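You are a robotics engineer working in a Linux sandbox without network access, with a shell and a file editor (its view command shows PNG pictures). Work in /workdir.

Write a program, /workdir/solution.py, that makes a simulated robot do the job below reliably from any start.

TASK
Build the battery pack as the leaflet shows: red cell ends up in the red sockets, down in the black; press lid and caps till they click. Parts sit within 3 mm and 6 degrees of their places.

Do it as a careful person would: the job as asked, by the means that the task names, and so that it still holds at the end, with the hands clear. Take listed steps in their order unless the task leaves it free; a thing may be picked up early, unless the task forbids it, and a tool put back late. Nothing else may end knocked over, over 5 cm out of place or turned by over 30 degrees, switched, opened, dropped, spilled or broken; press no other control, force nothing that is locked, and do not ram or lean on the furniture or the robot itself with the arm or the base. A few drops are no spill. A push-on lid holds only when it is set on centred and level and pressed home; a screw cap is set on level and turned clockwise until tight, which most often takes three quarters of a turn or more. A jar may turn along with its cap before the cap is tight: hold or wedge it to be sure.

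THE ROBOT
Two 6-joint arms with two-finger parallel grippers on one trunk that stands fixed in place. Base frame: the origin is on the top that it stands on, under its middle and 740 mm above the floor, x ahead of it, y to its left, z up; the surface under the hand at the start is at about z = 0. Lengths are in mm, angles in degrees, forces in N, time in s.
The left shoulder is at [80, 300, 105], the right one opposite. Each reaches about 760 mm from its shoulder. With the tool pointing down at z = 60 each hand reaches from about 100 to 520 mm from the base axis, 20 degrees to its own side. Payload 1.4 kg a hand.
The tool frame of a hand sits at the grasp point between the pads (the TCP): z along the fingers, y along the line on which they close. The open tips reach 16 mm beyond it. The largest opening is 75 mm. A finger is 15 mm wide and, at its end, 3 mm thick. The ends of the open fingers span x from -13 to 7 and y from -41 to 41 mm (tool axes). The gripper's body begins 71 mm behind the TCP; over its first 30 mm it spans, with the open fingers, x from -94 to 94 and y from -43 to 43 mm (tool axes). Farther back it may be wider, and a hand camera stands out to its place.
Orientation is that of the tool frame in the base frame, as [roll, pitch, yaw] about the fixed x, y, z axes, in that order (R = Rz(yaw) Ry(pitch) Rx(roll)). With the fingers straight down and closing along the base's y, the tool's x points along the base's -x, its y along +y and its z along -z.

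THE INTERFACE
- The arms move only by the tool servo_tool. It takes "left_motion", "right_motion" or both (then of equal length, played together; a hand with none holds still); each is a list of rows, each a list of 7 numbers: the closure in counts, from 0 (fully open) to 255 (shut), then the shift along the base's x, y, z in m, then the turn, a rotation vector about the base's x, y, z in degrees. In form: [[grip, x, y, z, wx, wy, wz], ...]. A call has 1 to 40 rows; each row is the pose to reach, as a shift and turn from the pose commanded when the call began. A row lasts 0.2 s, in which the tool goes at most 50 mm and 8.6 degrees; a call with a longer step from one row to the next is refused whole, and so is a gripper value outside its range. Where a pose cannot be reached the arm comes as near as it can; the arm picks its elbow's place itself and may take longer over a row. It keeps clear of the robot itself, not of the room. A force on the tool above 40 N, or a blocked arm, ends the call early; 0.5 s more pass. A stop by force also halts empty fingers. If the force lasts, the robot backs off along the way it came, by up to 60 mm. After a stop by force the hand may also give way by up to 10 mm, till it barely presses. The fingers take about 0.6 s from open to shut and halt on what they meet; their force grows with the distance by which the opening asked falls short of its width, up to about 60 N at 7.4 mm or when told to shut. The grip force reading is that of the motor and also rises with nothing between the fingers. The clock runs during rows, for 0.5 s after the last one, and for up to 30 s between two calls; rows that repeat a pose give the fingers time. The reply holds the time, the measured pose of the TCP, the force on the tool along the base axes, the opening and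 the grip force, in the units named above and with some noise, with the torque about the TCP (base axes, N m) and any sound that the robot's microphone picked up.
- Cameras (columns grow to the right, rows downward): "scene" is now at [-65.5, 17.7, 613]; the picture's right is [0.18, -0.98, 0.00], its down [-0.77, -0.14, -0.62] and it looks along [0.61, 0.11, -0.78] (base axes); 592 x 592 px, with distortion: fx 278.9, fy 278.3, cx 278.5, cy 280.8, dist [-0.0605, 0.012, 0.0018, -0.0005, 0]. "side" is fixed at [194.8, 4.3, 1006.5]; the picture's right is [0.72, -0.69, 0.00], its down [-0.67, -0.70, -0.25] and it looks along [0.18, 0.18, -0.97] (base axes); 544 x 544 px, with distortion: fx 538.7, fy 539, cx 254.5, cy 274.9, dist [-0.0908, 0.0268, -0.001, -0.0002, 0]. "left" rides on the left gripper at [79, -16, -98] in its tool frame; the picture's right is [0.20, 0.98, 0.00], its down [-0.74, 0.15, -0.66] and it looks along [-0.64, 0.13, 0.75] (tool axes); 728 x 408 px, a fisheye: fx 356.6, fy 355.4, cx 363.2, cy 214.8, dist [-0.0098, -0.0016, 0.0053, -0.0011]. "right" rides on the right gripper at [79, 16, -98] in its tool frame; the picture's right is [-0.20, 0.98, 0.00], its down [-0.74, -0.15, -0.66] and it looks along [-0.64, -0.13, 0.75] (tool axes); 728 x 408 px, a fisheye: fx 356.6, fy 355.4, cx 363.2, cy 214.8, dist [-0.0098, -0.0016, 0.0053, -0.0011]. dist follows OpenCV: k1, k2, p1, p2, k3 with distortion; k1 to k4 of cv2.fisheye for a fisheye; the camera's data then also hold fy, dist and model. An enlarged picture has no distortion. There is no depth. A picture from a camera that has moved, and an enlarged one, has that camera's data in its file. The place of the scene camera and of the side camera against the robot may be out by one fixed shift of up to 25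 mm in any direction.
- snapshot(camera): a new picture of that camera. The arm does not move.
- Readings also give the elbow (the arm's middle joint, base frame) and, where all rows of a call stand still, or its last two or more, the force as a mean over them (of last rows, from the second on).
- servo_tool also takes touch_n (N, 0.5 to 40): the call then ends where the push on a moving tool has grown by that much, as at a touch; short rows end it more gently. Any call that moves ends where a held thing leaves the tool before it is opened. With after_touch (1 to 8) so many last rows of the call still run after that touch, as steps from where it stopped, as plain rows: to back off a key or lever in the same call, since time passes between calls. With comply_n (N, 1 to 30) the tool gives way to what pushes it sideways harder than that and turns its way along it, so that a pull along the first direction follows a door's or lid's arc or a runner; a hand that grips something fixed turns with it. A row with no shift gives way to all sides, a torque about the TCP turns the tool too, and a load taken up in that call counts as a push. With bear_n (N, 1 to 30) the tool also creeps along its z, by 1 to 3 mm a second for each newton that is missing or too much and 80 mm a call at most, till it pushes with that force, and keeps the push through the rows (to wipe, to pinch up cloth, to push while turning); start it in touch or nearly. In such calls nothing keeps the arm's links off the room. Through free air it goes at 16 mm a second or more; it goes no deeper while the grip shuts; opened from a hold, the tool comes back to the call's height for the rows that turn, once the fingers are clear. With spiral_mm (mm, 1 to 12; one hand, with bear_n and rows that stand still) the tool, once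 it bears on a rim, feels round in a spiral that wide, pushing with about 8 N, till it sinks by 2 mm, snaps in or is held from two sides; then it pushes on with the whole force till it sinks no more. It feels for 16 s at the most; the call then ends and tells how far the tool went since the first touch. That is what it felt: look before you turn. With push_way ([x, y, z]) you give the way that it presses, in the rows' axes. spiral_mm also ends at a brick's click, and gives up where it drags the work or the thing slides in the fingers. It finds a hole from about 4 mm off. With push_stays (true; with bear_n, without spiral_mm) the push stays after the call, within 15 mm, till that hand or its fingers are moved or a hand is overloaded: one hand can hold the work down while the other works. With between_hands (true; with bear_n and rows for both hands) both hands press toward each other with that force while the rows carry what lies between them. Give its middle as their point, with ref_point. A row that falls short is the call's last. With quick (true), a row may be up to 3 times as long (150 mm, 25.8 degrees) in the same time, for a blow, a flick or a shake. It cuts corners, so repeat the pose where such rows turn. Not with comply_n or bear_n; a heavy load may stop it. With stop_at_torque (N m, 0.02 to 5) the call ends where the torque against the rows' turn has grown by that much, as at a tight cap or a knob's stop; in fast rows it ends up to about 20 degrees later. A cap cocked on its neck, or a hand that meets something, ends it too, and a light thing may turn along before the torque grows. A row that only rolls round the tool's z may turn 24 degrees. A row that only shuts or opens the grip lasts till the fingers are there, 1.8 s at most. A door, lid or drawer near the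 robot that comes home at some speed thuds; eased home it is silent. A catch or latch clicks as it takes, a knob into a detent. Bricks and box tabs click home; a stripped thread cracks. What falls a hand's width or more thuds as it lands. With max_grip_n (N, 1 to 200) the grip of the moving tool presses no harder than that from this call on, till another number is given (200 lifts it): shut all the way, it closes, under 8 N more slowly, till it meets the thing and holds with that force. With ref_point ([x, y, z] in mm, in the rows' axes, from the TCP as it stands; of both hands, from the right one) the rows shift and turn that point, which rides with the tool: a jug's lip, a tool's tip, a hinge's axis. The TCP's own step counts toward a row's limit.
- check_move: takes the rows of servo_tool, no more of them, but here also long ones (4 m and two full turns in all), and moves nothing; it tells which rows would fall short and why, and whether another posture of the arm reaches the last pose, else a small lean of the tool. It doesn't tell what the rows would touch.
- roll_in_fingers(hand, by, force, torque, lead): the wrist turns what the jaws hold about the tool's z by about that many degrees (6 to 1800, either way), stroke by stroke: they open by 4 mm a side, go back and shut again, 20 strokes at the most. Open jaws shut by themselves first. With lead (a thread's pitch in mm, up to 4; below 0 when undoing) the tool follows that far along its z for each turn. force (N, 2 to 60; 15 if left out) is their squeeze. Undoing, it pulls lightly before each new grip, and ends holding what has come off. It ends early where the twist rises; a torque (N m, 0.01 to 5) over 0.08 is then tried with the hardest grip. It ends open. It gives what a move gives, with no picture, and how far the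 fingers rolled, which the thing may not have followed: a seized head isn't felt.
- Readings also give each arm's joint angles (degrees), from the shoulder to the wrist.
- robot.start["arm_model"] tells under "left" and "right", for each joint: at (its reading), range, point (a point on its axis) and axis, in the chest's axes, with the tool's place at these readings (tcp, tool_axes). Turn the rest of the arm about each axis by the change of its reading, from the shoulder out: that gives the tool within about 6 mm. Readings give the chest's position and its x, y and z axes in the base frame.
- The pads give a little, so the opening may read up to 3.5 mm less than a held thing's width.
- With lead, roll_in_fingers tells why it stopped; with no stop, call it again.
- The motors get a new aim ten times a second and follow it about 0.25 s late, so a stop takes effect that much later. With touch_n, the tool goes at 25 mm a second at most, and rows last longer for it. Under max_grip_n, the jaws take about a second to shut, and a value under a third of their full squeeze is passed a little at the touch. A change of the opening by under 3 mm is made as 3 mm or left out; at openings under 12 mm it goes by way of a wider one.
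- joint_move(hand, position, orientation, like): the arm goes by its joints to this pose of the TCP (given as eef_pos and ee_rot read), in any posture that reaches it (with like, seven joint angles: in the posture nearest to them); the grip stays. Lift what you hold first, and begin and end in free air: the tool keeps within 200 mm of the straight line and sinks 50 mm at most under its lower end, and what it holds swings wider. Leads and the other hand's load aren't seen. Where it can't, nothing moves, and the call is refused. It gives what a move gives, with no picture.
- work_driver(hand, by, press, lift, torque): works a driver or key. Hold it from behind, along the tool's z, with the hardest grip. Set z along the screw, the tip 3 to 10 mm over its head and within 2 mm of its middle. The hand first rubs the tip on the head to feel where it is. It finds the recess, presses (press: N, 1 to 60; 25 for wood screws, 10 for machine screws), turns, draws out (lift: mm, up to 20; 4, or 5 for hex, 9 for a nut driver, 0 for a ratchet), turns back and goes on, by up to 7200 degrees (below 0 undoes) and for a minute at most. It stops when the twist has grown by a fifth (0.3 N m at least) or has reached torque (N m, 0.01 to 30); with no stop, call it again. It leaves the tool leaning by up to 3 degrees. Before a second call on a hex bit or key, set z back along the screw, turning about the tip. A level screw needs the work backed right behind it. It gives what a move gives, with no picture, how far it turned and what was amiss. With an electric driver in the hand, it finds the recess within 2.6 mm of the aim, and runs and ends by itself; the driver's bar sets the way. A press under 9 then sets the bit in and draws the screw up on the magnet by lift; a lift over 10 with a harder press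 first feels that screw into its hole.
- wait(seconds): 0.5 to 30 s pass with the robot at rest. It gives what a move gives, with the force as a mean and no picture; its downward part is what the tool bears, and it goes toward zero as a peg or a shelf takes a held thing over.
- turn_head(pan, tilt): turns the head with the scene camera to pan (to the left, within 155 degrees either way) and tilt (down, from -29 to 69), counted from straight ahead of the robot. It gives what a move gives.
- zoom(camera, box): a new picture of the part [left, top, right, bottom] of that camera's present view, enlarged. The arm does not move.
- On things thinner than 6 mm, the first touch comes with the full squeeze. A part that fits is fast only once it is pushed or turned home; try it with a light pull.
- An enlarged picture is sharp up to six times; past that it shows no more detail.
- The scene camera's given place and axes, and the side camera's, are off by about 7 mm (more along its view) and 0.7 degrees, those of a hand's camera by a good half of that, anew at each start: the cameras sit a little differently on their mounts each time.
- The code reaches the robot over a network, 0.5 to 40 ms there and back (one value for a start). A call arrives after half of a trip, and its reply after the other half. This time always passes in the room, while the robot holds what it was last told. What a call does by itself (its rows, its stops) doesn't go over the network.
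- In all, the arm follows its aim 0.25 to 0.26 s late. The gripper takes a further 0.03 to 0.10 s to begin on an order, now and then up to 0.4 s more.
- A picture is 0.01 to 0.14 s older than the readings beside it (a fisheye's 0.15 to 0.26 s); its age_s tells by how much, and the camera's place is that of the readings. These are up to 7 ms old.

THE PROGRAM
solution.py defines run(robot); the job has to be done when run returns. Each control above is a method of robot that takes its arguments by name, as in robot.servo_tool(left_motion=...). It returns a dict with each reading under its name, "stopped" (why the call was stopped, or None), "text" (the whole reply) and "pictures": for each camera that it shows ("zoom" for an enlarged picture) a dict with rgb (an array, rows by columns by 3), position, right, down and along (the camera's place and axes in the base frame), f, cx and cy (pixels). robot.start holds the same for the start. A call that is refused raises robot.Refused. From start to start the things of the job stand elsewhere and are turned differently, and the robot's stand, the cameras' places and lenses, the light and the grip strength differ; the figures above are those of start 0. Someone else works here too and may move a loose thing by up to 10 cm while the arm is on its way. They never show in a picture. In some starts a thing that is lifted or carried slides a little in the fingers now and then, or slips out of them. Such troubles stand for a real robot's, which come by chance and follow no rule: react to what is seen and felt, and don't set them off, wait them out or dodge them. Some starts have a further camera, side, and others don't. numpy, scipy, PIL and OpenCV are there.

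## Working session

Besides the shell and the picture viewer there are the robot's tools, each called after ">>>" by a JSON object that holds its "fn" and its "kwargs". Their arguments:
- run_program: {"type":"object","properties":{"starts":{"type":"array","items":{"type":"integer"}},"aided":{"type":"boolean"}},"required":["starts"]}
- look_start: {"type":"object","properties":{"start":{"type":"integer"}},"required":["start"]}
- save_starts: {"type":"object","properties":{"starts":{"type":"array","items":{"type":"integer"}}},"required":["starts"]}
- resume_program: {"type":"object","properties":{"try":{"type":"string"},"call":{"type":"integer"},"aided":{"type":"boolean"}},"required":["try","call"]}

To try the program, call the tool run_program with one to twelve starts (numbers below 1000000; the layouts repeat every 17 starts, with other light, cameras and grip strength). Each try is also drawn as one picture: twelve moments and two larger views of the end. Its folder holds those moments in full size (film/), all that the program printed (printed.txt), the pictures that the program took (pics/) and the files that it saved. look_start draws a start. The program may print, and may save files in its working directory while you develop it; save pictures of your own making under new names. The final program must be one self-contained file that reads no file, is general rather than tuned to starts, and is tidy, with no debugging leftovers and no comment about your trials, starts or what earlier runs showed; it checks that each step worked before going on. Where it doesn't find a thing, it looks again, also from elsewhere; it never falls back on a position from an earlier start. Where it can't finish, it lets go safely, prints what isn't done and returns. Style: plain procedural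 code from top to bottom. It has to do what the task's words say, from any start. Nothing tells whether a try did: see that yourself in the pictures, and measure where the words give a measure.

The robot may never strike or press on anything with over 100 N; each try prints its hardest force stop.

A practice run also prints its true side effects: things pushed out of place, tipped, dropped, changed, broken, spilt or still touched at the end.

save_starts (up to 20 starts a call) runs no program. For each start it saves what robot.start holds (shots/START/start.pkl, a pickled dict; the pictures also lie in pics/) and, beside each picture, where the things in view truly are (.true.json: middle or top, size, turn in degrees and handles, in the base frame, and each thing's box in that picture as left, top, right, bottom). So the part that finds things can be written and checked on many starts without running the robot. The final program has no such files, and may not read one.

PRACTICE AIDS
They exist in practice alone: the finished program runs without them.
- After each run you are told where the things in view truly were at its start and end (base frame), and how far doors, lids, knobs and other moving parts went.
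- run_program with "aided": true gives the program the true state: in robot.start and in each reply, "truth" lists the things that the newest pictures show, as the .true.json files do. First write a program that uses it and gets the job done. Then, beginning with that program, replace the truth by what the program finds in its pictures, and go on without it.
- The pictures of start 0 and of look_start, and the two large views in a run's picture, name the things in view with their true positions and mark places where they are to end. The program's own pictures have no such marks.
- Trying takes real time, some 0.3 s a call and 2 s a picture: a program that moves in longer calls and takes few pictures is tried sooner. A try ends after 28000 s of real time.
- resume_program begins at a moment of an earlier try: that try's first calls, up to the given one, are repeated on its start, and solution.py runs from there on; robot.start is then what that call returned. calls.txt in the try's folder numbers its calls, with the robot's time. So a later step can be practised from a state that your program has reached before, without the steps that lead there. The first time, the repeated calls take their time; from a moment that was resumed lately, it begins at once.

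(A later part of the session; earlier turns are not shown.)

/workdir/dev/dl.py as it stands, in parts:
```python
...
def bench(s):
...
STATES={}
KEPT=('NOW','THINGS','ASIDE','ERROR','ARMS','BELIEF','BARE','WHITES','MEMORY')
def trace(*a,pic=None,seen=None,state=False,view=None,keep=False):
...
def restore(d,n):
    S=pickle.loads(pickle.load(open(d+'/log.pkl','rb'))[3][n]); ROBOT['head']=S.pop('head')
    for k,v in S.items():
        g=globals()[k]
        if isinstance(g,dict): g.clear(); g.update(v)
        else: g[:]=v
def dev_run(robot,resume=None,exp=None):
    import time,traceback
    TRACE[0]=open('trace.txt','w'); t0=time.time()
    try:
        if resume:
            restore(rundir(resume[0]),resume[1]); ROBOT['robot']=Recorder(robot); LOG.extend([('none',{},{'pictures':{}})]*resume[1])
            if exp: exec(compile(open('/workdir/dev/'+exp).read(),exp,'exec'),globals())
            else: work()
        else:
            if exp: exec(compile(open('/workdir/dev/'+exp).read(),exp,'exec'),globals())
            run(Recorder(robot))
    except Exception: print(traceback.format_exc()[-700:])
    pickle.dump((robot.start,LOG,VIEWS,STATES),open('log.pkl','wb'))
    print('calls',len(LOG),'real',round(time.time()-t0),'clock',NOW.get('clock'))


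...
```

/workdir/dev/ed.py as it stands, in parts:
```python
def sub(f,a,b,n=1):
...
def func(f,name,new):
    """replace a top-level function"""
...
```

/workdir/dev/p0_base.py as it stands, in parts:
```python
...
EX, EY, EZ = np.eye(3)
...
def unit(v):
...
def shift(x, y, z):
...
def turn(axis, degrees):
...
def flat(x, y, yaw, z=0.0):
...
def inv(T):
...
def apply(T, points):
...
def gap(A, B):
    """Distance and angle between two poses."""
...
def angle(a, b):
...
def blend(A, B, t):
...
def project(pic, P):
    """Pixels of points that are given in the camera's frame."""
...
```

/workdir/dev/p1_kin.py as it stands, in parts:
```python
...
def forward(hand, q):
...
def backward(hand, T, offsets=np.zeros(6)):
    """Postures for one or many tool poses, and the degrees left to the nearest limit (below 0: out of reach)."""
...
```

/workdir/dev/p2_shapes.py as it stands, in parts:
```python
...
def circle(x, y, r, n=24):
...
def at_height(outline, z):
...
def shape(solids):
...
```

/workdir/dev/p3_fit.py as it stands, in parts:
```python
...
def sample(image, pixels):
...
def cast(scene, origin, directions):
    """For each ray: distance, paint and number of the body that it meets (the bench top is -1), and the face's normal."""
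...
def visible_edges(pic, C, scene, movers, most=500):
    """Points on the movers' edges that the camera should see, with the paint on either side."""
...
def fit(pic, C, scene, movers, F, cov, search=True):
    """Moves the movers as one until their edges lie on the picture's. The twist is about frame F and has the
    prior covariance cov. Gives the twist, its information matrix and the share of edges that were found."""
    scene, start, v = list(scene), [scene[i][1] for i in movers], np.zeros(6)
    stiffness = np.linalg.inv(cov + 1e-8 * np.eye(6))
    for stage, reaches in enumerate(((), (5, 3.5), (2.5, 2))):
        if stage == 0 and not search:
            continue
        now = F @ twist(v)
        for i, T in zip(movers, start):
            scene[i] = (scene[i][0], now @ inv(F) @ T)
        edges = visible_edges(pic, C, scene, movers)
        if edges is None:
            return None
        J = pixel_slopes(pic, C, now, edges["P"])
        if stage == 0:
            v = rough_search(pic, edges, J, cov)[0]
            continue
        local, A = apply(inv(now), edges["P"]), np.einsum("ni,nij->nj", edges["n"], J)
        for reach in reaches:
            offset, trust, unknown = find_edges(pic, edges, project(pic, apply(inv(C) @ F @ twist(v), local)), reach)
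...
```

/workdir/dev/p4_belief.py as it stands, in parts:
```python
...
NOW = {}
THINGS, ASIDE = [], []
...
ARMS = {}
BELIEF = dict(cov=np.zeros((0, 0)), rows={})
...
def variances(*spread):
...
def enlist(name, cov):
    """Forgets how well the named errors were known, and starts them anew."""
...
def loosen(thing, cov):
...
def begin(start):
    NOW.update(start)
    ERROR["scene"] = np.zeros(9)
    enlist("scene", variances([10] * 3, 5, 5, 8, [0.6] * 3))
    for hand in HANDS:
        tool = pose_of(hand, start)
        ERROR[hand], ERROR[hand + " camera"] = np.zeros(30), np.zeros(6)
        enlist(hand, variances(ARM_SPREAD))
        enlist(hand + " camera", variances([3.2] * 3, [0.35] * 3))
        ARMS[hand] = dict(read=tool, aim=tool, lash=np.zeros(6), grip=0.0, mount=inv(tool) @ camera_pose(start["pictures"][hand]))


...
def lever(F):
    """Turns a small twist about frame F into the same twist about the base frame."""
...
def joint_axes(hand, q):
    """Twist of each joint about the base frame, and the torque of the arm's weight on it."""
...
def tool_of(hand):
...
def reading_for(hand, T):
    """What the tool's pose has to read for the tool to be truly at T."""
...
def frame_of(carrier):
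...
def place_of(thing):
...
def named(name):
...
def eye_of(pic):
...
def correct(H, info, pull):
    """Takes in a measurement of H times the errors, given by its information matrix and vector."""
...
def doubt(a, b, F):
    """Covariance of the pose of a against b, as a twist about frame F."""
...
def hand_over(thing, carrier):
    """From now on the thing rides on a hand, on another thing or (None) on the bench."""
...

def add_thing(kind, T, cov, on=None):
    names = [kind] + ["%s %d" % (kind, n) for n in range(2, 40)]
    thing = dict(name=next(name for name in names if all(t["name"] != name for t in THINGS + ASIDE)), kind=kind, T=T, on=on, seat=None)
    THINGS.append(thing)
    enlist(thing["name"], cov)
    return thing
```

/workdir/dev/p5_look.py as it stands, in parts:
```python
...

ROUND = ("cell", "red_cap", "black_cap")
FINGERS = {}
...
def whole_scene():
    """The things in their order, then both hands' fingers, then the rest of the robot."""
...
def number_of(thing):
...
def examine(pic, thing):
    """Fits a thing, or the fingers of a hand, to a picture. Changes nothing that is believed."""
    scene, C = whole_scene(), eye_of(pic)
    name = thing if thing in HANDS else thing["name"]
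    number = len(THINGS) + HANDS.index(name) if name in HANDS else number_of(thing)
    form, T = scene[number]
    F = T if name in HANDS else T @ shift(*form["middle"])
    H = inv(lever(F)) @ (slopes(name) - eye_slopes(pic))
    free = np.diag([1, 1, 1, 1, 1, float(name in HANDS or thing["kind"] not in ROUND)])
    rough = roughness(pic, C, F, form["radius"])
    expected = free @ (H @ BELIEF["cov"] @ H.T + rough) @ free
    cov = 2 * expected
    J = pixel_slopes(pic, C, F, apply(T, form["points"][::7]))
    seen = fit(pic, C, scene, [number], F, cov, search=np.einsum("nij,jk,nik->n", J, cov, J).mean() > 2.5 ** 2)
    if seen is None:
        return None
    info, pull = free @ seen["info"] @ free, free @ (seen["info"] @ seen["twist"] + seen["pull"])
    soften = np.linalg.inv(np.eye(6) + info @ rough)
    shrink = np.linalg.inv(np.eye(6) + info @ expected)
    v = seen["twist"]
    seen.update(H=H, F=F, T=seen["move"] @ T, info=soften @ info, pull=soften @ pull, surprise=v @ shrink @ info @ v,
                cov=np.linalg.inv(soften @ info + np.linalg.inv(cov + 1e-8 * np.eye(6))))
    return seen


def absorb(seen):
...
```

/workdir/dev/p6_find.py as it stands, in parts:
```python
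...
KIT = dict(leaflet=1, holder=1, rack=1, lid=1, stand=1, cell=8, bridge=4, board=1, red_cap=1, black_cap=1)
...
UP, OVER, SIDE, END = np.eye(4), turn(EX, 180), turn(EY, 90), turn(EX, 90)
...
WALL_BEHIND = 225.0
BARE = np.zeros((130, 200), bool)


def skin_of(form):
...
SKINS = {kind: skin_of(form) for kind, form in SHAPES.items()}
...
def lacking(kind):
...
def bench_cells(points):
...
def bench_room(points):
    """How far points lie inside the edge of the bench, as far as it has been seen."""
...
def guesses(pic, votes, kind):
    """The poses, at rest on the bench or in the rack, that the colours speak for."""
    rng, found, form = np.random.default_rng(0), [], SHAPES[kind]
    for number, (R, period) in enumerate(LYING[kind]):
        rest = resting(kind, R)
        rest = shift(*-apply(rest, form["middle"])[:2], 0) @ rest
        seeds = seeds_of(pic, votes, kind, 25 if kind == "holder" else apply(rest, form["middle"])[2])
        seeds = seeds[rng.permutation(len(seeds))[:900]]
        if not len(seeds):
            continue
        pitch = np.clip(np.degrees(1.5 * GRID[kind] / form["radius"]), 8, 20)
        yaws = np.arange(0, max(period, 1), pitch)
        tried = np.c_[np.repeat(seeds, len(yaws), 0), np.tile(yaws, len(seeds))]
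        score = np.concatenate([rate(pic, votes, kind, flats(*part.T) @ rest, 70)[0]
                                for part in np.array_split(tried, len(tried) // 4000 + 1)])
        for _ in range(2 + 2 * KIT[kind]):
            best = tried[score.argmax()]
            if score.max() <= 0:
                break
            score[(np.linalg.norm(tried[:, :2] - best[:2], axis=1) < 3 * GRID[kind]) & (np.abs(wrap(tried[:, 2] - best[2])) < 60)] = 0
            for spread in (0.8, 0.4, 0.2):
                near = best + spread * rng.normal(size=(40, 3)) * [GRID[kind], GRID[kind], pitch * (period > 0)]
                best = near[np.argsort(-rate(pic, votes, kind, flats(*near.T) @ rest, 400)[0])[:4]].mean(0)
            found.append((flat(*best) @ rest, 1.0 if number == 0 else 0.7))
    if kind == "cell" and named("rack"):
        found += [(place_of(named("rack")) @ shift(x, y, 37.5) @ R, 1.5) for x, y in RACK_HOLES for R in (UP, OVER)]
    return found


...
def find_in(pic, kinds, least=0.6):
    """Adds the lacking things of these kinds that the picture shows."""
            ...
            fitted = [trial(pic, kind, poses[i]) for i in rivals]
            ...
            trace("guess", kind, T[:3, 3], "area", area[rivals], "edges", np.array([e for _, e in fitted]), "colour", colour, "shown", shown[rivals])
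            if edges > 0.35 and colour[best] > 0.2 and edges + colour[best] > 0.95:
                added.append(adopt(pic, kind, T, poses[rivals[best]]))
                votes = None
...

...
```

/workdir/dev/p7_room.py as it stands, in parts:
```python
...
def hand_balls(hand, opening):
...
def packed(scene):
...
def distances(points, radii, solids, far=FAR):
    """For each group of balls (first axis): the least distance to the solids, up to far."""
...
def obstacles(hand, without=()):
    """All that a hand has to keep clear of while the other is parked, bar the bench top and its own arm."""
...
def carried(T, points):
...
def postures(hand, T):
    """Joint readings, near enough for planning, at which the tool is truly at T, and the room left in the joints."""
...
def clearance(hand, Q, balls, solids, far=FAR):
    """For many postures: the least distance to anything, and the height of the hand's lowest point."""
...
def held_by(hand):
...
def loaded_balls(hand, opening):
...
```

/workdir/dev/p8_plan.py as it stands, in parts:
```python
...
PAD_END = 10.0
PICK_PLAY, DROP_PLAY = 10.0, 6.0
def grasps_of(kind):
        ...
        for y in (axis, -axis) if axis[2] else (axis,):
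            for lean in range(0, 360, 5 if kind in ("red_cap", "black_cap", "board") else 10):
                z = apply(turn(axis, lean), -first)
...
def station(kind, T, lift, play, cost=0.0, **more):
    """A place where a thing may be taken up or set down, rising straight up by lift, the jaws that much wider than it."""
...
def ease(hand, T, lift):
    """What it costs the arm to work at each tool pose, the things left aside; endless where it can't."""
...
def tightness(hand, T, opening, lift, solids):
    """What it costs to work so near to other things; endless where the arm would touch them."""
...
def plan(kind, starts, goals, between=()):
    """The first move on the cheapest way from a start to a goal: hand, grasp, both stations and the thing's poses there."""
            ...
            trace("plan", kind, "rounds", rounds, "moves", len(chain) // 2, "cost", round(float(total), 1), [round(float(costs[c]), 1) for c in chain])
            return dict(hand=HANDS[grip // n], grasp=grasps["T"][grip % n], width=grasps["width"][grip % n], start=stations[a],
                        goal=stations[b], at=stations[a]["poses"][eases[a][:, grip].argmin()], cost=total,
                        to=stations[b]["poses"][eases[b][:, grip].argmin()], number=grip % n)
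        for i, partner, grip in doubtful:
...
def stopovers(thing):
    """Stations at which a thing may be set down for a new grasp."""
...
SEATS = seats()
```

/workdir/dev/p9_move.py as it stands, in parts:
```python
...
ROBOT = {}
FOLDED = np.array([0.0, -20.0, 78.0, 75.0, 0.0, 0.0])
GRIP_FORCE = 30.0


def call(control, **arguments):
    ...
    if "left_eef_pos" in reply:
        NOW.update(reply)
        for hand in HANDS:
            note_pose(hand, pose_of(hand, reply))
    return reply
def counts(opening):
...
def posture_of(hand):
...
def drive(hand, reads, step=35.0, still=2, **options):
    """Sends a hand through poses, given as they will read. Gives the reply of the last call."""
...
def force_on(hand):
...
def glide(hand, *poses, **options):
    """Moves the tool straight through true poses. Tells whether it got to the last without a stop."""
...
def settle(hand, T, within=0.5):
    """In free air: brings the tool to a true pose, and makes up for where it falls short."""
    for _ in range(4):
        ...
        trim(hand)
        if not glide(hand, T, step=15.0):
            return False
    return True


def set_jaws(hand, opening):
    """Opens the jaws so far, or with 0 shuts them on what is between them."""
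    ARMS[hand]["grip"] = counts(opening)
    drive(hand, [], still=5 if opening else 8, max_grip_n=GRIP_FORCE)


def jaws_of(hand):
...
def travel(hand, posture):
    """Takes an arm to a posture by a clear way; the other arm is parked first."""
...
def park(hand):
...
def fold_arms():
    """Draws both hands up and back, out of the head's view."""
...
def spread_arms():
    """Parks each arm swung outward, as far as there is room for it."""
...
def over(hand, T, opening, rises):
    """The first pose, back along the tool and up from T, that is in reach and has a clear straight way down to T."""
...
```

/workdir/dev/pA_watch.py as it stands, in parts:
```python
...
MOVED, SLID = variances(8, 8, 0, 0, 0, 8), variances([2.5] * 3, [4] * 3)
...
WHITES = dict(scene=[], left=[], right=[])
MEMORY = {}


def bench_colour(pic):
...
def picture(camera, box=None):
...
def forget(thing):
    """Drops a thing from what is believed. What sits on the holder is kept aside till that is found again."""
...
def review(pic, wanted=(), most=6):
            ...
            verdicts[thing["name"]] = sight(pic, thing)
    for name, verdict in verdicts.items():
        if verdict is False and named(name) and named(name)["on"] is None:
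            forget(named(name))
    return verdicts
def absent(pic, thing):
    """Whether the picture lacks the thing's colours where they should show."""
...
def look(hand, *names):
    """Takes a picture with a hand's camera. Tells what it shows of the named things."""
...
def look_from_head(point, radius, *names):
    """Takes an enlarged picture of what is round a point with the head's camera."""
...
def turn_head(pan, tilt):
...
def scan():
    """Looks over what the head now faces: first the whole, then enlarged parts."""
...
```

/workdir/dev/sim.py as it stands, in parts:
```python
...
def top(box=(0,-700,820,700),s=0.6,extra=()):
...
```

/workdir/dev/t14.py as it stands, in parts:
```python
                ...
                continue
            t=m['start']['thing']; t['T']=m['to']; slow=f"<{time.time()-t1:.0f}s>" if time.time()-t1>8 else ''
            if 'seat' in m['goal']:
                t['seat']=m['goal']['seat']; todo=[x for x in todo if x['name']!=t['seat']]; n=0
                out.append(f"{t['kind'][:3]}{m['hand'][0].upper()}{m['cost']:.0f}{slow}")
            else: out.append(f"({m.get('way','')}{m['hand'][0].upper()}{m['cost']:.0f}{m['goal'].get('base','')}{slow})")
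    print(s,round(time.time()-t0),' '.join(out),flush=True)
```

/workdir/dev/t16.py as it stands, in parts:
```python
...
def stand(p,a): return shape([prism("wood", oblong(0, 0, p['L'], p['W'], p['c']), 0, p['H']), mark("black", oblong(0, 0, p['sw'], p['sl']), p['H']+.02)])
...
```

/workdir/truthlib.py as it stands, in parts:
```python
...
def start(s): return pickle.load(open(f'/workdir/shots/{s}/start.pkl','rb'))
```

```bash
cd /workdir/dev; python3 - <<'E'
from ed import *
# ---- fit: riders move along
sub('p3_fit.py','''    """Moves the movers as one until their edges lie on the picture's. The twist is about frame F and has the
    prior covariance cov. Gives the twist, its information matrix and the share of edges that were found."""''','''    """Moves the movers as one until the edges of the first lie on the picture's. The twist is about frame F and has
    the prior covariance cov. Gives the twist, its information matrix and the share of edges that were found."""''')
sub('p3_fit.py',"edges = visible_edges(pic, C, scene, movers)\n","edges = visible_edges(pic, C, scene, movers[:1] if stage else movers)\n")
sub('p5_look.py',"    seen = fit(pic, C, scene, [number], F, cov, search","    riders = [i for i, other in enumerate(THINGS) if other[\"on\"] == name and name not in HANDS]\n    seen = fit(pic, C, scene, [number] + riders, F, cov, search")
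sub('p5_look.py','''surprise=v @ shrink @ info @ v,
                cov=np.linalg.inv(soften @ info + np.linalg.inv(cov + 1e-8 * np.eye(6))))''','''surprise=v @ shrink @ info @ v,
                spread=np.sqrt(np.trace(expected[:3, :3])))''')
sub('p4_belief.py','''    thing = dict(name=next(name for name in names if all(t["name"] != name for t in THINGS + ASIDE)), kind=kind, T=T, on=on, seat=None)''','''    name = next(name for name in names if all(t["name"] != name for t in THINGS + ASIDE))
    thing = dict(name=name, kind=kind, T=T, on=None, seat=None, clicked=False, sense=0.0, failures=0)''')
sub('p4_belief.py',"def add_thing(kind, T, cov, on=None):","def add_thing(kind, T, cov):")
sub('p4_belief.py',"    NOW.update(start)\n","    NOW.update(start, clicks=0)\n")
# ---- finding
sub('p6_find.py',"if edges > 0.35 and colour[best] > 0.2 and edges + colour[best] > 0.95:","ghost = any(k == kind and np.linalg.norm(p - T[:3, 3]) < 25 for k, p in GHOSTS)\n            if edges > (0.8 if ghost else 0.5) and colour[best] > 0.15:")
sub('p6_find.py',"BARE = np.zeros((130, 200), bool)\n","BARE = np.zeros((130, 200), bool)\nGHOSTS = []\n")
sub('p6_find.py','''            found.append((flat(*best) @ rest, 1.0 if number == 0 else 0.7))
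''','''            found.append((flat(*best) @ rest, 1.0 if number == 0 else 0.7))
    below = np.array([np.r_[apply(T, form["middle"])[:2], 6] for T, _ in found]).reshape(-1, 1, 3)
    inside = distances(below, 0.0, packed(whole_scene()[:len(THINGS)] + [(STANDS, UP)])) < -2 if found else []
    found = [option for option, blocked in zip(found, inside) if not blocked]
''')
sub('dl.py',"'WHITES','MEMORY')","'WHITES','MEMORY','GHOSTS')")
sub('dl.py',"        else: g[:]=v\n","        else: g[:]=v\n    NOW.setdefault('clicks',0)\n    for t in THINGS: t.update({'clicked':t['kind']=='lid' and bool(t['seat']),'sense':0.,'failures':0,**t})\n")
# ---- moving
sub('p9_move.py','''        NOW.update(reply)
''','''        NOW.update(reply)
        NOW["clicks"] += any(sound in str(reply.get("heard")) for sound in ("snap", "click"))
''')
sub('p9_move.py',"        if not glide(hand, T, step=15.0):\n            return False\n    return True","        if not glide(hand, T, step=15.0) or np.linalg.norm(force_on(hand)) > 16:\n            return False\n    return True")
sub('p9_move.py','''    """In free air: brings the tool to a true pose, and makes up for where it falls short."""''','''    """Brings the tool to a true pose and makes up for where it falls short. Tells whether it met nothing."""''')
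sub('p9_move.py','''def set_jaws(hand, opening):
    """Opens the jaws so far, or with 0 shuts them on what is between them."""
    ARMS[hand]["grip"] = counts(opening)
    drive(hand, [], still=5 if opening else 8, max_grip_n=GRIP_FORCE)
''','''def bearing(hand, T, force):
    """The aim at which the soft joints make the fingertips, held up at the true pose T, bear straight down with a force."""
    read = reading_for(hand, T)
    q = backward(hand, read)[0]
    J, push = joint_axes(hand, q)[0], -force * EZ
    torque = (np.degrees(J[:3]).T @ push + J[3:].T @ np.cross(apply(read, [0, 0, 16]), push)) / 1000
    return forward(hand, q + GIVE * torque)


def set_jaws(hand, opening):
    """Opens the jaws so far, or with 0 shuts them on what is between them."""
    ARMS[hand]["grip"] = counts(opening)
    drive(hand, [], still=5 if opening else 8, max_grip_n=GRIP_FORCE)
''')
sub('p9_move.py',"GRIP_FORCE = 30.0\n","GRIP_FORCE = 30.0\nGIVE = np.array([0.14, 0.14, 0.14, 3.0, 3.0, 3.0])  # degrees for each N m\n")
# ---- watching
func('pA_watch.py','sight','''
def check_ends(pic, thing, T):
    """Weighs which end of a lying cap is the open one, by its outline and by the dark of its bore, and turns it if need be."""
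    scene, C, number, snug = whole_scene(), eye_of(pic), number_of(thing), []
    eye = apply(inv(T), C[:3, 3])
    for R in (UP, OVER):
        scene[number] = (SHAPES[thing["kind"]], T @ R)
        seen = fit(pic, C, scene, [number], T @ R, variances([1.5] * 3, 4, 4, 0), search=False)
        outline = seen and seen["edges"]["outside"] == PAINT["table"]
        if seen is None or outline.sum() < 15 or np.linalg.norm(eye) > pic["f"] / 1.2:
            return
        snug.append(np.mean((seen["found"] * np.exp(-(seen["left"] / 0.5) ** 2))[outline]))
    thing["sense"] = 0.7 * thing["sense"] + snug[0] - snug[1]
    if abs(unit(eye)[2]) > 0.4:
        rim, bore = (np.median(sample(pic["colours"], project(pic, apply(inv(C) @ T, at_height(circle(0, 0, r), 11 * np.sign(eye[2])))))[:, 0])
                     for r in (6.2, 2))
        thing["sense"] -= np.sign(eye[2]) * np.clip(rim - bore - 0.15, -0.1, 0.1)
    trace("  ends", thing["name"], round(snug[0] - snug[1], 2), round(thing["sense"], 2))
    if thing["sense"] < 0:
        thing.update(T=thing["T"] @ OVER, sense=-thing["sense"])


def sight(pic, thing):
    """Corrects the belief by a thing in a picture. True if it is there, False if it isn't, None if the picture can't tell."""
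    seen = examine(pic, thing)
    if seen is None or seen["count"] < 15:
        return None
    spread = seen["spread"]
    if (seen["share"] < 0.55 or seen["surprise"] > 20) and not (thing["seat"] and not thing["failures"]):
        before = BELIEF["cov"].copy()
        loosen(thing, MOVED if thing["on"] is None else SLID)
        again = examine(pic, thing)
        trace("  again", thing["name"], round(seen["share"], 2), round(seen["surprise"]), again and (round(again["share"], 2), again["twist"]))
        if again and again["share"] > max(0.5, seen["share"] + (0.15 if seen["surprise"] <= 20 else -0.05)):
            seen = again
        else:
            BELIEF["cov"] = before
    trace("  sight", thing["name"], "share %.2f count %d surprise %.0f spread %.1f" % (seen["share"], seen["count"], seen["surprise"], spread), seen["twist"])
    if seen["share"] < 0.4:
        return False if spread < 8 and absent(pic, thing) else None
    absorb(seen)
    if thing["kind"] in CAPS and thing["on"] is None and abs(seen["T"][2, 2]) < 0.5:
        check_ends(pic, thing, seen["T"])
    return True
''')
sub('pA_watch.py','''    for name, verdict in verdicts.items():
        if verdict is False and named(name) and named(name)["on"] is None:
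''','''    for name, verdict in list(verdicts.items())[:-1]:
        if verdict is False or (verdict is None and name in wanted):
            verdicts[name] = sight(pic, named(name))
    for name, verdict in verdicts.items():
        if verdict is False and named(name) and named(name)["on"] is None:
''')
sub('p5_look.py','ROUND = ("cell", "red_cap", "black_cap")','CAPS = ("red_cap", "black_cap")\nROUND = ("cell",) + CAPS')
sub('p8_plan.py','kind in ("red_cap", "black_cap", "board")','kind in CAPS + ("board",)')
func('pA_watch.py','survey','''
def peek(hand, posture, swings):
    """Looks with a hand's camera from high over the bench, at the first of the swings at which there is room."""
    for swing in swings:
        q = posture + [swing, 0, 0, 0, 0, 0]
        if clearance(hand, q[None], loaded_balls(hand, 75), obstacles(hand))[0][0] > 45 and travel(hand, q):
            return look(hand)


def get_bearings():
    """Each hand looks at the work from two sides, which shows where that hand truly is."""
    for hand in HANDS:
        way = np.mean([thing["T"][:3, 3] for thing in THINGS if thing["on"] is None], 0) - FOOT[hand]
        for posture, aside in ((NEAR_VIEW, -12), (FAR_VIEW + [0, 0, 0, 0, 12, 30], 12)):
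            peek(hand, posture, np.degrees(np.arctan2(way[1], way[0])) + aside + np.array([0, 15, -15, 30, -30, 45, -45]))


def all_found():
    return not any(lacking(kind) for kind in KIT)


def scan_round():
    """Looks for all that is lacking with the head, also to both sides."""
    for hand in HANDS:
        park(hand)
    pan, tilt = ROBOT["head"]
    for turned in (0, 45, -45):
        if not turned or not all_found():
            turn_head(pan + turned, tilt)
            scan()
    trace("survey", {kind: lacking(kind) for kind in KIT if lacking(kind)}, state=True)


def peek_round():
    """Looks for all that is lacking with the hands, all round each arm's foot."""
    for posture in (NEAR_VIEW, FAR_VIEW):
        for hand in sorted(HANDS, key=lambda hand: np.linalg.norm(np.mean([t["T"][:3, 3] for t in THINGS], 0) - FOOT[hand])):
            for swing in (75, 40, 5, -30, -65):
                if not all_found():
                    peek(hand, posture, -SIGN[hand] * swing + np.array([0, 10, -10]))
    trace("peeked", {kind: lacking(kind) for kind in KIT if lacking(kind)}, state=True)
''')
sub('pA_watch.py','MEMORY = {}\n','MEMORY = {}\nNEAR_VIEW, FAR_VIEW = np.array([0.0, -5, 95, 80, 0, 0]), np.array([0.0, 25, 62, 75, 0, 0])\n')
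# ---- planning of fingertip work
open('p8_plan.py','a').write('''

# ---------------------------------------------------------------- working with the fingertips

LEANS = np.array([turn(EZ, way) @ turn(EY, 180 - tilt) @ turn(EZ, roll) for tilt in (0, 10, 20, 30, 38, 45, 52, 60, 66)
                  for way in range(0, 360 if tilt else 1, 15) for roll in range(0, 360, 15)])


def top_of(thing):
    """The point of a thing that lies straight over its middle."""
    T, form = place_of(thing), SHAPES[thing["kind"]]
    above = apply(T, form["middle"] + [0, 0, 16 * (thing["kind"] == "board")]) + 100 * EZ
    return above - EZ * cast([(shape([s for s in form["solids"] if not s["mark"]]), T)], above, -EZ[None])[0][0]


def pointing_at(point):
    """Tool poses at which the lowest corner of the shut fingertips is at a point."""
    T = LEANS.copy()
    corner = np.c_[np.clip(-T[:, 2, :2] / 0.15, -1, 1) * [6.3, 3.1], np.full(len(T), 16.0)]
    T[:, :3, 3] = point - np.einsum("nij,nj->ni", T[:, :3, :3], corner)
    return T


def pinching(thing, opening):
    """Tool poses at which the pads, closing level from any side, have a thing between them."""
    T, form = LEANS[np.abs(LEANS[:, 2, 1]) < 0.01].copy(), SHAPES[thing["kind"]]
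    T[:, :3, 3] = apply(place_of(thing), form["middle"]) + EZ - PAD_END * T[:, :3, 2]
    balls = hand_balls("left", opening)
    return T[distances(carried(T, balls), balls[:, 3], packed([(form, place_of(thing))]), 10.0) > 4]


def handiest(hand, T, opening, solids, cost=0.0, most=50):
    """The easiest of many tool poses, with their costs; only those at which the arm touches nothing."""
    cost = cost + ease(hand, T, 8)
    k = np.argsort(cost)[:8 * most]
    k = k[np.isfinite(cost[k])]
    k = np.r_[k[:most // 2], k[most // 2::5]]
    cost = cost[k] + tightness(hand, T[k], opening, 8, solids)
    order = np.argsort(cost)[:min(most, np.isfinite(cost).sum())]
    return T[k[order]], cost[order]


def plan_press(thing):
    """The hand and the tool pose for pressing on a thing's top."""
    T, found = pointing_at(top_of(thing)), []
    for hand in HANDS:
        detour = np.abs(postures(hand, T)[0] - posture_of(hand)).max(1) / 100
        noise = thing["failures"] * np.random.default_rng(thing["failures"]).random(len(T))
        poses, costs = handiest(hand, T, 0.0, obstacles(hand, (thing["name"],)), detour + noise + (1 + T[:, 2, 2]) * 4)
        found += [(cost, hand, tool) for tool, cost in zip(poses, costs) if backward(hand, bearing(hand, tool, 45))[1] > 0][:1]
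    return min(found, key=lambda entry: entry[0])[1:] if found else None


def plan_shove(thing):
    """A way to slide a thing that can't be taken up to a better place: a round one pinched, a flat one under the fingertips."""
    opening = 46.0 if thing["kind"] in ROUND else 0.0
    tools = pinching(thing, opening) if opening else pointing_at(top_of(thing))
    points = apply(place_of(thing), SKINS[thing["kind"]]["points"][:120])
    others = packed([part for part, t in zip(whole_scene(), THINGS) if t is not thing] + [(STANDS, UP)])
    slides = np.array([apply(turn(EZ, way), length * EX) for way in range(0, 360, 15) for length in (35, 60, 90, 125, 160)])
    shares = np.array([0, 0.1, 0.25, 0.4, 0.55, 0.7, 0.85, 1])
    room = np.array([distances(points + share * slides[:, None], 0.0, others) for share in shares])
    free = np.all(room >= np.minimum(room[0] - 1.5 + 8 * shares[:, None], 7), 0)
    ends = points.mean(0) + slides
    free &= (bench_room(ends) > 70) & (cv2.blur(BARE.astype(np.float32), (5, 5))[bench_cells(ends)] > 0.3)
    reach = np.min([np.abs(np.linalg.norm(ends[:, :2] - FOOT[hand][:2], axis=1) - 360) for hand in HANDS], 0)
    price = (np.maximum(reach, 80) - 2 * np.minimum(room[-1], 45) + 0.1 * np.linalg.norm(slides, axis=1)) / 25
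    found = []
    for hand in HANDS:
        solids = obstacles(hand, (thing["name"],))
        T, costs = handiest(hand, tools, opening, solids, most=30)
        for i in [i for i in np.argsort(price) if free[i]][:25] if len(T) else ():
            total = costs + price[i] + 0.5 * ease(hand, shift(*slides[i]) @ T, 8)
            for share in (0.25, 0.5, 0.75, 1):
                k = np.flatnonzero(np.isfinite(total))
                total[k] += tightness(hand, shift(*share * slides[i]) @ T[k], opening, 8, solids) / 4
            found.append(dict(cost=total.min(), hand=hand, thing=thing, tool=T[total.argmin()], slide=slides[i], opening=opening))
    return min((move for move in found if np.isfinite(move["cost"])), key=lambda move: move["cost"], default=None)
''')
E
cat > pB_job.py <<'E'


# ---------------------------------------------------------------- taking up, setting down, pressing and shoving

RISES = ((60, 0), (40, 30), (0, 60), (0, 40), (30, 0), (0, 20))
FEELING = ((0, 0), (0, 0), (1.3, 0), (-1.3, 0), (0, 1.3), (0, -1.3), (1.6, 1.6), (-1.6, -1.6), (1.6, -1.6), (-1.6, 1.6))
CLICKING = ("lid",) + CAPS


def spoken(thing):
    return thing["kind"].replace("_", " ")


def known(*things):
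    return all(named(thing["name"]) is thing for thing in things)


def lift_of(thing):
    """How far a thing has to rise to be free of where it stands."""
    low = apply(place_of(thing), SHAPES[thing["kind"]]["points"])[:, 2].min()
    return 12.0 if low < 2.5 else 30.0 if thing["kind"] == "cell" else 24.0


def workable(hand, T, opening, lift, thing):
    T = T[None]
    return np.isfinite(ease(hand, T, lift)[0] + tightness(hand, T, opening, lift, obstacles(hand, (thing["name"],)))[0])


def withdraw(hand):
    """Takes the empty hand back from where it worked."""
    near = tool_of(hand) @ shift(0, 0, -30)
    return glide(hand, near, over(hand, near, jaws_of(hand), ((40, 30),) + RISES), step=20.0)


def approach(hand, thing, tool, opening, lift, short=0.0):
    """Takes the hand, looking again and again, to a tool pose at a thing, or so far short above it.
    Gives that pose as it then stands, or None if the hand did not get there."""
    name, grasp = thing["name"], inv(place_of(thing)) @ tool

    def aim(back):
        return shift(0, 0, short) @ place_of(thing) @ grasp @ shift(0, 0, -back)

    if abs(jaws_of(hand) - opening) > 1.5:
        set_jaws(hand, opening)
    high, sightings = over(hand, aim(30), opening, RISES), 0
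    if not travel(hand, postures(hand, high)[0]):
        return None
    for back in (None, 30, 16):
        arrived = back is None or (glide(hand, aim(back), step=20.0) and np.linalg.norm(force_on(hand)) < 16)
        sightings += bool(arrived and look(hand, name)[name])
        if not sightings and known(thing):
            sightings += bool(look_from_head(place_of(thing)[:3, 3], 60, name)[name])
        distance, degrees = gap(aim(0), tool) if known(thing) else (np.inf, 0)
        if not (arrived and sightings and distance < 40 and degrees < 25 and workable(hand, place_of(thing) @ grasp, opening, lift, thing)):
            trace("not seen or not workable", name, arrived, sightings, distance, degrees, state=True)
            thing["unseen"] = thing.get("unseen", 0) + (not sightings)
            if back:
                glide(hand, high)
            return None
    trace("before touching", name, state=True)
    if settle(hand, aim(16), 0.8) and glide(hand, aim(0), step=5.0, touch_n=20.0):
        return place_of(thing) @ grasp
    withdraw(hand)
    return None


def take_up(move):
    """Grips a thing and lifts it. Tells whether it is in the hand."""
    hand, thing, grasp, lift = move["hand"], move["thing"], move["grasp"], move["start"]["lift"]
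    opening = move["width"] + PICK_PLAY
    thing["T"] = inv(frame_of(thing["on"])) @ move["at"]
    if approach(hand, thing, move["at"] @ grasp, opening, lift) is None:
        return False
    set_jaws(hand, 0)
    if not -4.5 < jaws_of(hand) - move["width"] < 2:
        trace("bad width", jaws_of(hand), move["width"])
        set_jaws(hand, opening)
        withdraw(hand)
        loosen(thing, MOVED)
        return False
    note_grip(hand, thing, move["width"], grasp)
    return glide(hand, shift(0, 0, lift) @ tool_of(hand), step=10.0) and still_held(hand)


def note_grip(hand, thing, width, grasp):
    """The pads centre and square what they grip, and may shift it a little along themselves."""
    hand_over(thing, hand)
    thing.update(seat=None, width=width)
    H = np.eye(len(BELIEF["cov"]))[BELIEF["rows"][thing["name"]]]
    loosen(thing, variances(0.3, 4, 0.3, 5, 0.7, 5))
    axis = thing["T"][:3, :3] @ grasp[:3, 1]
    middle = apply(thing["T"], apply(grasp, [0, 0, PAD_END]))
    H = inv(lever(shift(*middle))) @ lever(shift(*thing["T"][:3, 3])) @ H
    info = np.diag([0, 1 / 0.2 ** 2, 0, 1 / 0.5 ** 2, 0, 1 / 0.5 ** 2])
    correct(H, info, info @ np.r_[0, -middle[1], 0, np.degrees(np.cross(axis, EY))])


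def still_held(hand):
    thing = held_by(hand)
    if thing and jaws_of(hand) < thing["width"] - 6:
        print("The %s slipped out of the %s hand." % (spoken(thing), hand))
        forget(thing)
    return held_by(hand) is not None


def lower(hand, aim, sink):
    """Lowers the held thing from just over its place. Tells whether it got all the way in."""
    up = max(sink - 6.0, -2.0)
    while True:
        arrived = glide(hand, shift(0, 0, up) @ aim, step=4.0, touch_n=22.0)
        left = tool_of(hand)[2, 3] - aim[2, 3]
        trace("lower", round(up, 1), "left", round(left, 1), force_on(hand))
        if not arrived or up < -5 or (up < 0 and left < 1.5) or (left - up > 4 and force_on(hand)[2] > 10):
            return left < (2.5 if sink else 6.0)
        up = -1.5 if left < sink - 4 and up > 0 else up - 4


def line_up(hand, thing, base, height, aim):
    """Looks at the held thing and at what it goes on, from a height over its place. Tells whether both are where they should be."""
    things = [thing] + [base] * (base is not None)
    names = [t["name"] for t in things]
    if height is not None and not (settle(hand, aim(height)) and still_held(hand)):
        return False
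    loosen(thing, variances([0.15] * 3, [0.25] * 3))
    verdicts = look(hand, *names)
    if height is not None and base and known(base) and (thing["kind"] not in ("cell", "bridge") or not all(verdicts[name] for name in names)):
        look_from_head(place_of(thing)[:3, 3], 40 + SHAPES[thing["kind"]]["radius"], *names)
    if verdicts[names[0]] is False:
        loosen(thing, SLID)
    return known(*things) and verdicts[names[0]] is not False


def set_down(move):
    """Puts the held thing in its place, lets go and draws back. Tells whether it sits there."""
    hand, goal, thing = move["hand"], move["goal"], move["thing"]
    base, sink, clicks = named(goal.get("base")), goal["sink"], NOW["clicks"]
    local, opening = inv(frame_of(goal.get("base"))) @ move["to"], thing["width"] + goal["play"]

    def aim(up=0.0):
        return shift(0, 0, up) @ frame_of(goal.get("base")) @ local @ inv(thing["T"])

    def ready(height):
        return line_up(hand, thing, base, height, aim) and workable(hand, aim(), opening, goal["lift"], thing)

    high = over(hand, aim(goal["lift"]), jaws_of(hand), ((0, 40), (0, 25), (25, 10), (0, 12)))
    if not (travel(hand, postures(hand, high)[0]) and still_held(hand) and ready(None)):
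        trace("not ready high", thing["name"], state=True)
        return False
    placed = False
    for x, y in (FEELING if base else FEELING[:2]) if ready(goal["lift"]) else ():
        if not ready(sink + 3) or not settle(hand, shift(x, y, 0) @ aim(sink + 3)):
            break
        trace("before lowering", thing["name"], np.sqrt(np.diag(doubt(thing["name"], goal.get("base"), place_of(thing)))), state=True)
        placed = lower(hand, shift(x, y, 0) @ aim(), sink) and still_held(hand)
        if placed or not glide(hand, aim(sink + 3), step=6.0):
            break
        loosen(thing, variances([0.6] * 3, [1.5] * 3))
    if not placed:
        trace("not placed", thing["name"], state=True)
        glide(hand, shift(0, 0, goal["lift"]) @ tool_of(hand), high, step=10.0)
        return False
    hand_over(thing, goal.get("base"))
    enlist(thing["name"], variances([0.7] * 3, [1.5] * 3))
    thing.update(T=local, clicked=NOW["clicks"] > clicks)
    drive(hand, [blend(ARMS[hand]["read"], ARMS[hand]["aim"], 0.25)], still=0)
    set_jaws(hand, opening)
    withdraw(hand)
    return sits(hand, thing, base, local, goal.get("seat"))


def sits(hand, thing, base, local, seat):
    """Checks by eye that a thing that was let go is where it was put, and only then counts its seat as filled."""
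    names, middle = [thing["name"]] + [base["name"]] * (base is not None), SHAPES[thing["kind"]]["middle"]
    for attempt in range(3):
        verdict = (look_from_head(place_of(thing)[:3, 3], 90, *names) if attempt == 1 else look(hand, *names))[names[0]]
        if not known(thing):
            return False
        distance = np.linalg.norm(apply(thing["T"], middle) - apply(local, middle))
        degrees = angle(thing["T"][:3, 2], local[:3, 2]) if thing["kind"] in ROUND else gap(thing["T"], local)[1]
        trace("after release", thing["name"], verdict, round(distance, 1), round(degrees, 1), state=True)
        if not seat or (verdict and distance < 2.8 and degrees < 5.5):
            break
    if verdict is False:
        forget(thing)
    elif seat and (distance < 3.5 and degrees < 7):
        thing["seat"] = seat
    elif seat:
        hand_over(thing, None)
    return thing["seat"] == seat and known(thing)


def press(thing):
    """Presses a seated thing with the shut fingertips, ever harder, till it clicks. Tells whether it did."""
    hand, tool = plan_press(thing) or (None, None)
    tool = hand and approach(hand, thing, tool, 0.0, 8, 4.0)
    if tool is None:
        return False
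    clicks = NOW["clicks"]
    glide(hand, tool, step=2.0)
    for force in (12, 20, 28, 36, 44, 54):
        stopped = drive(hand, [bearing(hand, tool, force)], step=4.0)["stopped"]
        trace("pressing", force, force_on(hand), tool_of(hand)[:3, 3] - tool[:3, 3], NOW["clicks"] - clicks, state=True)
        if stopped or NOW["clicks"] > clicks:
            break
    thing["clicked"] = NOW["clicks"] > clicks
    glide(hand, tool, shift(0, 0, 8) @ tool, step=8.0)
    withdraw(hand)
    look(hand, thing["name"], "holder")
    return thing["clicked"]


def shove(move):
    """Slides a thing over the bench, and looks for it anew. Tells whether the hand made the whole stroke."""
    hand, thing, opening = move["hand"], move["thing"], move["opening"]
    tool = approach(hand, thing, move["tool"], opening, 8, 0.0 if opening else 5.0)
    if tool is None:
        return False
    way = [shift(*share * move["slide"]) @ tool for share in np.linspace(0, 1, 6)]
    if opening:
        set_jaws(hand, 0)
        done = glide(hand, *[shift(0, 0, 2) @ T for T in way], way[-1], step=10.0)
        set_jaws(hand, opening)
    else:
        done = not drive(hand, [bearing(hand, T, 5.0) for T in way], step=6.0)["stopped"]
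        glide(hand, shift(0, 0, 8) @ tool_of(hand), step=8.0)
    withdraw(hand)
    forget(thing)
    look(hand)
    trace("after shove", thing["name"], state=True)
    return done


# ---------------------------------------------------------------- the job

def open_seats():
    """The empty places of the first step that isn't done."""
    for step in SEATS:
        seats = [seat for seat in step if not any(thing["seat"] == seat["name"] for thing in THINGS + ASIDE)]
        if seats:
            return seats
    return []


def unclicked():
    return [thing for thing in THINGS + ASIDE if thing["seat"] and thing["kind"] in CLICKING and not thing["clicked"]]


def in_hand():
    return next((thing for thing in THINGS if thing["on"] in HANDS), None)


def start_at(thing):
    return station(thing["kind"], place_of(thing), lift_of(thing), PICK_PLAY, 2.0 * thing["failures"], thing=thing)


def plan_aside(thing):
    """The move that sets a held thing down on the bench."""
    return plan(thing["kind"], [start_at(thing)], [stop for stop in stopovers(thing) if "base" not in stop])


def next_move(seats):
    """The best move toward filling one of the places, the far ones first."""
    holder, held, kinds = place_of(named("holder")), in_hand(), [seat["kind"] for seat in seats]
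    if held and (held["failures"] > 2 or held["kind"] not in kinds):
        return plan_aside(held)
    loose = [held] if held else [t for t in THINGS if t["kind"] in kinds and not t["seat"]]
    if not loose:
        return None
    kind = min(loose, key=lambda t: (t["failures"], t["kind"] == "black_cap"))["kind"]
    starts, seats = [start_at(t) for t in loose if t["kind"] == kind], [seat for seat in seats if seat["kind"] == kind]
    foot = FOOT[held["on"] if held else min(HANDS, key=lambda hand: np.linalg.norm(FOOT[hand] - holder[:3, 3]))]
    away = np.array([np.linalg.norm((holder @ seat["T"])[:3, 3] - foot) for seat in seats])
    goals = [station(kind, holder @ seat["T"], seat["sink"] + 8, DROP_PLAY, cost, seat=seat["name"], sink=seat["sink"], base="holder")
             for seat, cost in zip(seats, np.minimum((away.max() - away) / 15, 3))]
    move = plan(kind, starts, goals)
    if move is None or move["cost"] > 14:
        moves = [plan(kind, [start], goals, stopovers(start["thing"])) for start in starts]
        move = min((m for m in moves if m), key=lambda m: m["cost"], default=None)
    if move is None and held:
        return plan_aside(held)
    if move is None or (move["thing"]["failures"] > 2 and not held):
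        shoves = [plan_shove(thing) for thing in loose]
        move = min((m for m in shoves if m), key=lambda m: m["cost"], default=move)
    return move


def carry_out(move):
    thing = move["thing"]
    trace("MOVE", move["hand"], thing["name"], thing["on"], place_of(thing)[:3, 3], *(("slide", move["slide"], "tilt", round(angle(-EZ, move["tool"][:3, 2]))) if "slide" in move else ("->", move["goal"].get("seat") or move["goal"].get("base"), move["to"][:3, 3], "tilt", round(angle(-EZ, (move["at"] @ move["grasp"])[:3, 2])), round(angle(-EZ, (move["to"] @ move["grasp"])[:3, 2])), "grasp", move["grasp"][:3, 3])))
    worked = shove(move) if "slide" in move else set_down(move) if thing["on"] in HANDS else take_up(move)
    if not worked and in_hand():
        drive(move["hand"], [], still=4)
        still_held(move["hand"])
    thing["failures"] = 0 if worked else thing["failures"] + 1
    if thing.get("unseen", 0) > 1 and known(thing) and thing["on"] is None:
        GHOSTS.append((thing["kind"], thing["T"][:3, 3]))
        forget(thing)


def search():
    scan_round()
    peek_round()


def work():
    """Goes on step by step till all is done, or till nothing has come of many tries."""
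    tries, missed, done = 0, sum(map(lacking, KIT)), 0
    while (open_seats() or unclicked()) and tries < 24:
        trace("state", keep=True)
        if sum(map(lacking, KIT)) > missed and not in_hand() or not named("holder"):
            search()
            missed, tries = sum(map(lacking, KIT)), tries + 2
        elif unclicked():
            thing = unclicked()[0]
            trace("MOVE press", thing["name"])
            thing["failures"] = 0 if press(thing) else thing["failures"] + 1
            if thing["failures"] > 2 and known(thing):
                thing.update(seat=None, failures=0)
        else:
            move = next_move(open_seats())
            if move:
                carry_out(move)
            else:
                search()
                tries += 6
        missed, filled = min(missed, sum(map(lacking, KIT))), sum(bool(t["seat"]) + t["clicked"] for t in THINGS + ASIDE)
        tries, done = 0 if filled > done else tries + 1, max(done, filled)


def finish():
    """Lets go of what is still held, takes the hands away and tells how things stand."""
    for _ in range(2):
        move = in_hand() and plan_aside(in_hand())
        if move:
            set_down(move)
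    if in_hand():
        hand = in_hand()["on"]
        glide(hand, shift(0, 0, -tool_of(hand)[2, 3]) @ tool_of(hand), step=5.0, touch_n=14.0)
        forget(in_hand())
        set_jaws(hand, 75)
        withdraw(hand)
    for hand in HANDS:
        park(hand)
    filled = [thing["seat"] for thing in THINGS + ASIDE]
    undone = [seat["name"] for step in SEATS for seat in step if seat["name"] not in filled]
    undone += ["click of the " + spoken(thing) for thing in unclicked()]
    print("Not done: " + "; ".join(undone) + "." if undone else "The pack is built.")


def run(robot):
    ROBOT.update(robot=robot, head=robot.start["head pan, tilt"])
    begin(robot.start)
    fold_arms()
    find_in(picture("scene"), ["leaflet"], 0.25)
    spread_arms()
    scan_round()
    get_bearings()
    peek_round()
    work()
    finish()
E
python3 - <<'E'
from ed import *
sub('p8_plan.py','''start=stations[a],
''','''start=stations[a],
                        thing=stations[a]["thing"],
''')
sub('p8_plan.py',', number=grip % n)',')')
sub('dl.py',"            else: work()","            else: work(); finish()")
sub('t14.py',"t=m['start']['thing']; t['T']=m['to'];","t=m['thing']; t['T']=m['to'] if 'to' in m else shift(*m['slide'])@t['T']; m.setdefault('goal',{}); m['way']=f\"slide{m['slide'][:2].round()}t{angle(-EZ,m['tool'][:3,2]):.0f}\" if 'slide' in m else '';")
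sub('t14.py',"n=0\n                out.append(f\"{t['kind'][:3]}","n=0\n                if t['kind'] in CLICKING: p=plan_press(t); slow+='/NOPRESS' if not p else f'/{p[0][0]}{angle(-EZ,p[1][:3,2]):.0f}'\n                out.append(f\"{t['kind'][:3]}")
E
export OMP_NUM_THREADS=1; (python3 t14.py 6 11 > /tmp/o1 2>&1 &  python3 t14.py 12 13 > /tmp/o2 2>&1; wait); cat /tmp/o1 /tmp/o2
```

```text
6 88 celL2 celL2 celL2 celL2 celR2 celL2 celL2 celR2 briL2 briL5 briL8 (slide[-139.  -80.]t45R7<9s>) briR3 (R22) (L15stand) boaL3 lidR2/l20 (slide[-30. -18.]t0R2<10s>) (slide[-34.  -9.]t10R1<12s>) (slide[-34.  -9.]t0R1<9s>) (slide[-34.  -9.]t0R1<9s>) (slide[-25.  25.]t0R1<8s>) (slide[  9. -34.]t0R1) red_cap:FAIL[array([634.,  20.])] blaR5/l20
11 17 celR2 celR2 celR2 celR2 celR2 celR2 celR2 celR2 briR2 briR2 briR5 briR7 (slide[-139.  -80.]t30R4) (R23) (R15stand) boaR3 lidR2/r10 redR5/r20 (R12) blaL4/r10
12 86 celL2 celL2 celL2 celL2 celL2 celL2 celR2 celR2 briL3 briR3 briR5 (slide[-52. -30.]t60L15) (slide[-113. -113.]t45L11<9s>) briR4 (L27) (L16stand) boaL3 lidR3/l20 (slide[-121.  -32.]t38L4) (slide[-34.   9.]t10L2) (slide[-34.   9.]t0L1<8s>) (slide[-35.   0.]t0L1) (slide[-35.   0.]t0L1<9s>) (slide[-30. -18.]t0L1<8s>) red_cap:FAIL[array([627.,  73.])] (L12) blaL5/l20
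13 52 celR2 celR2 celR2 celR2 celR2 celR2 celR2 celR2 briR2 briR2 briR6 (slide[-60.   0.]t38R10) briR4 (R22) (R14stand) boaR3 lidR2/r10 (slide[-155.   41.]t38R4) (slide[-30. -18.]t10R2) (slide[-30. -18.]t0R2) (slide[-30. -18.]t0R1) (slide[-34.   9.]t0R1) (slide[-34.   9.]t0R1) red_cap:FAIL[array([ 655., -546.])] (R11) blaL4/l20
```

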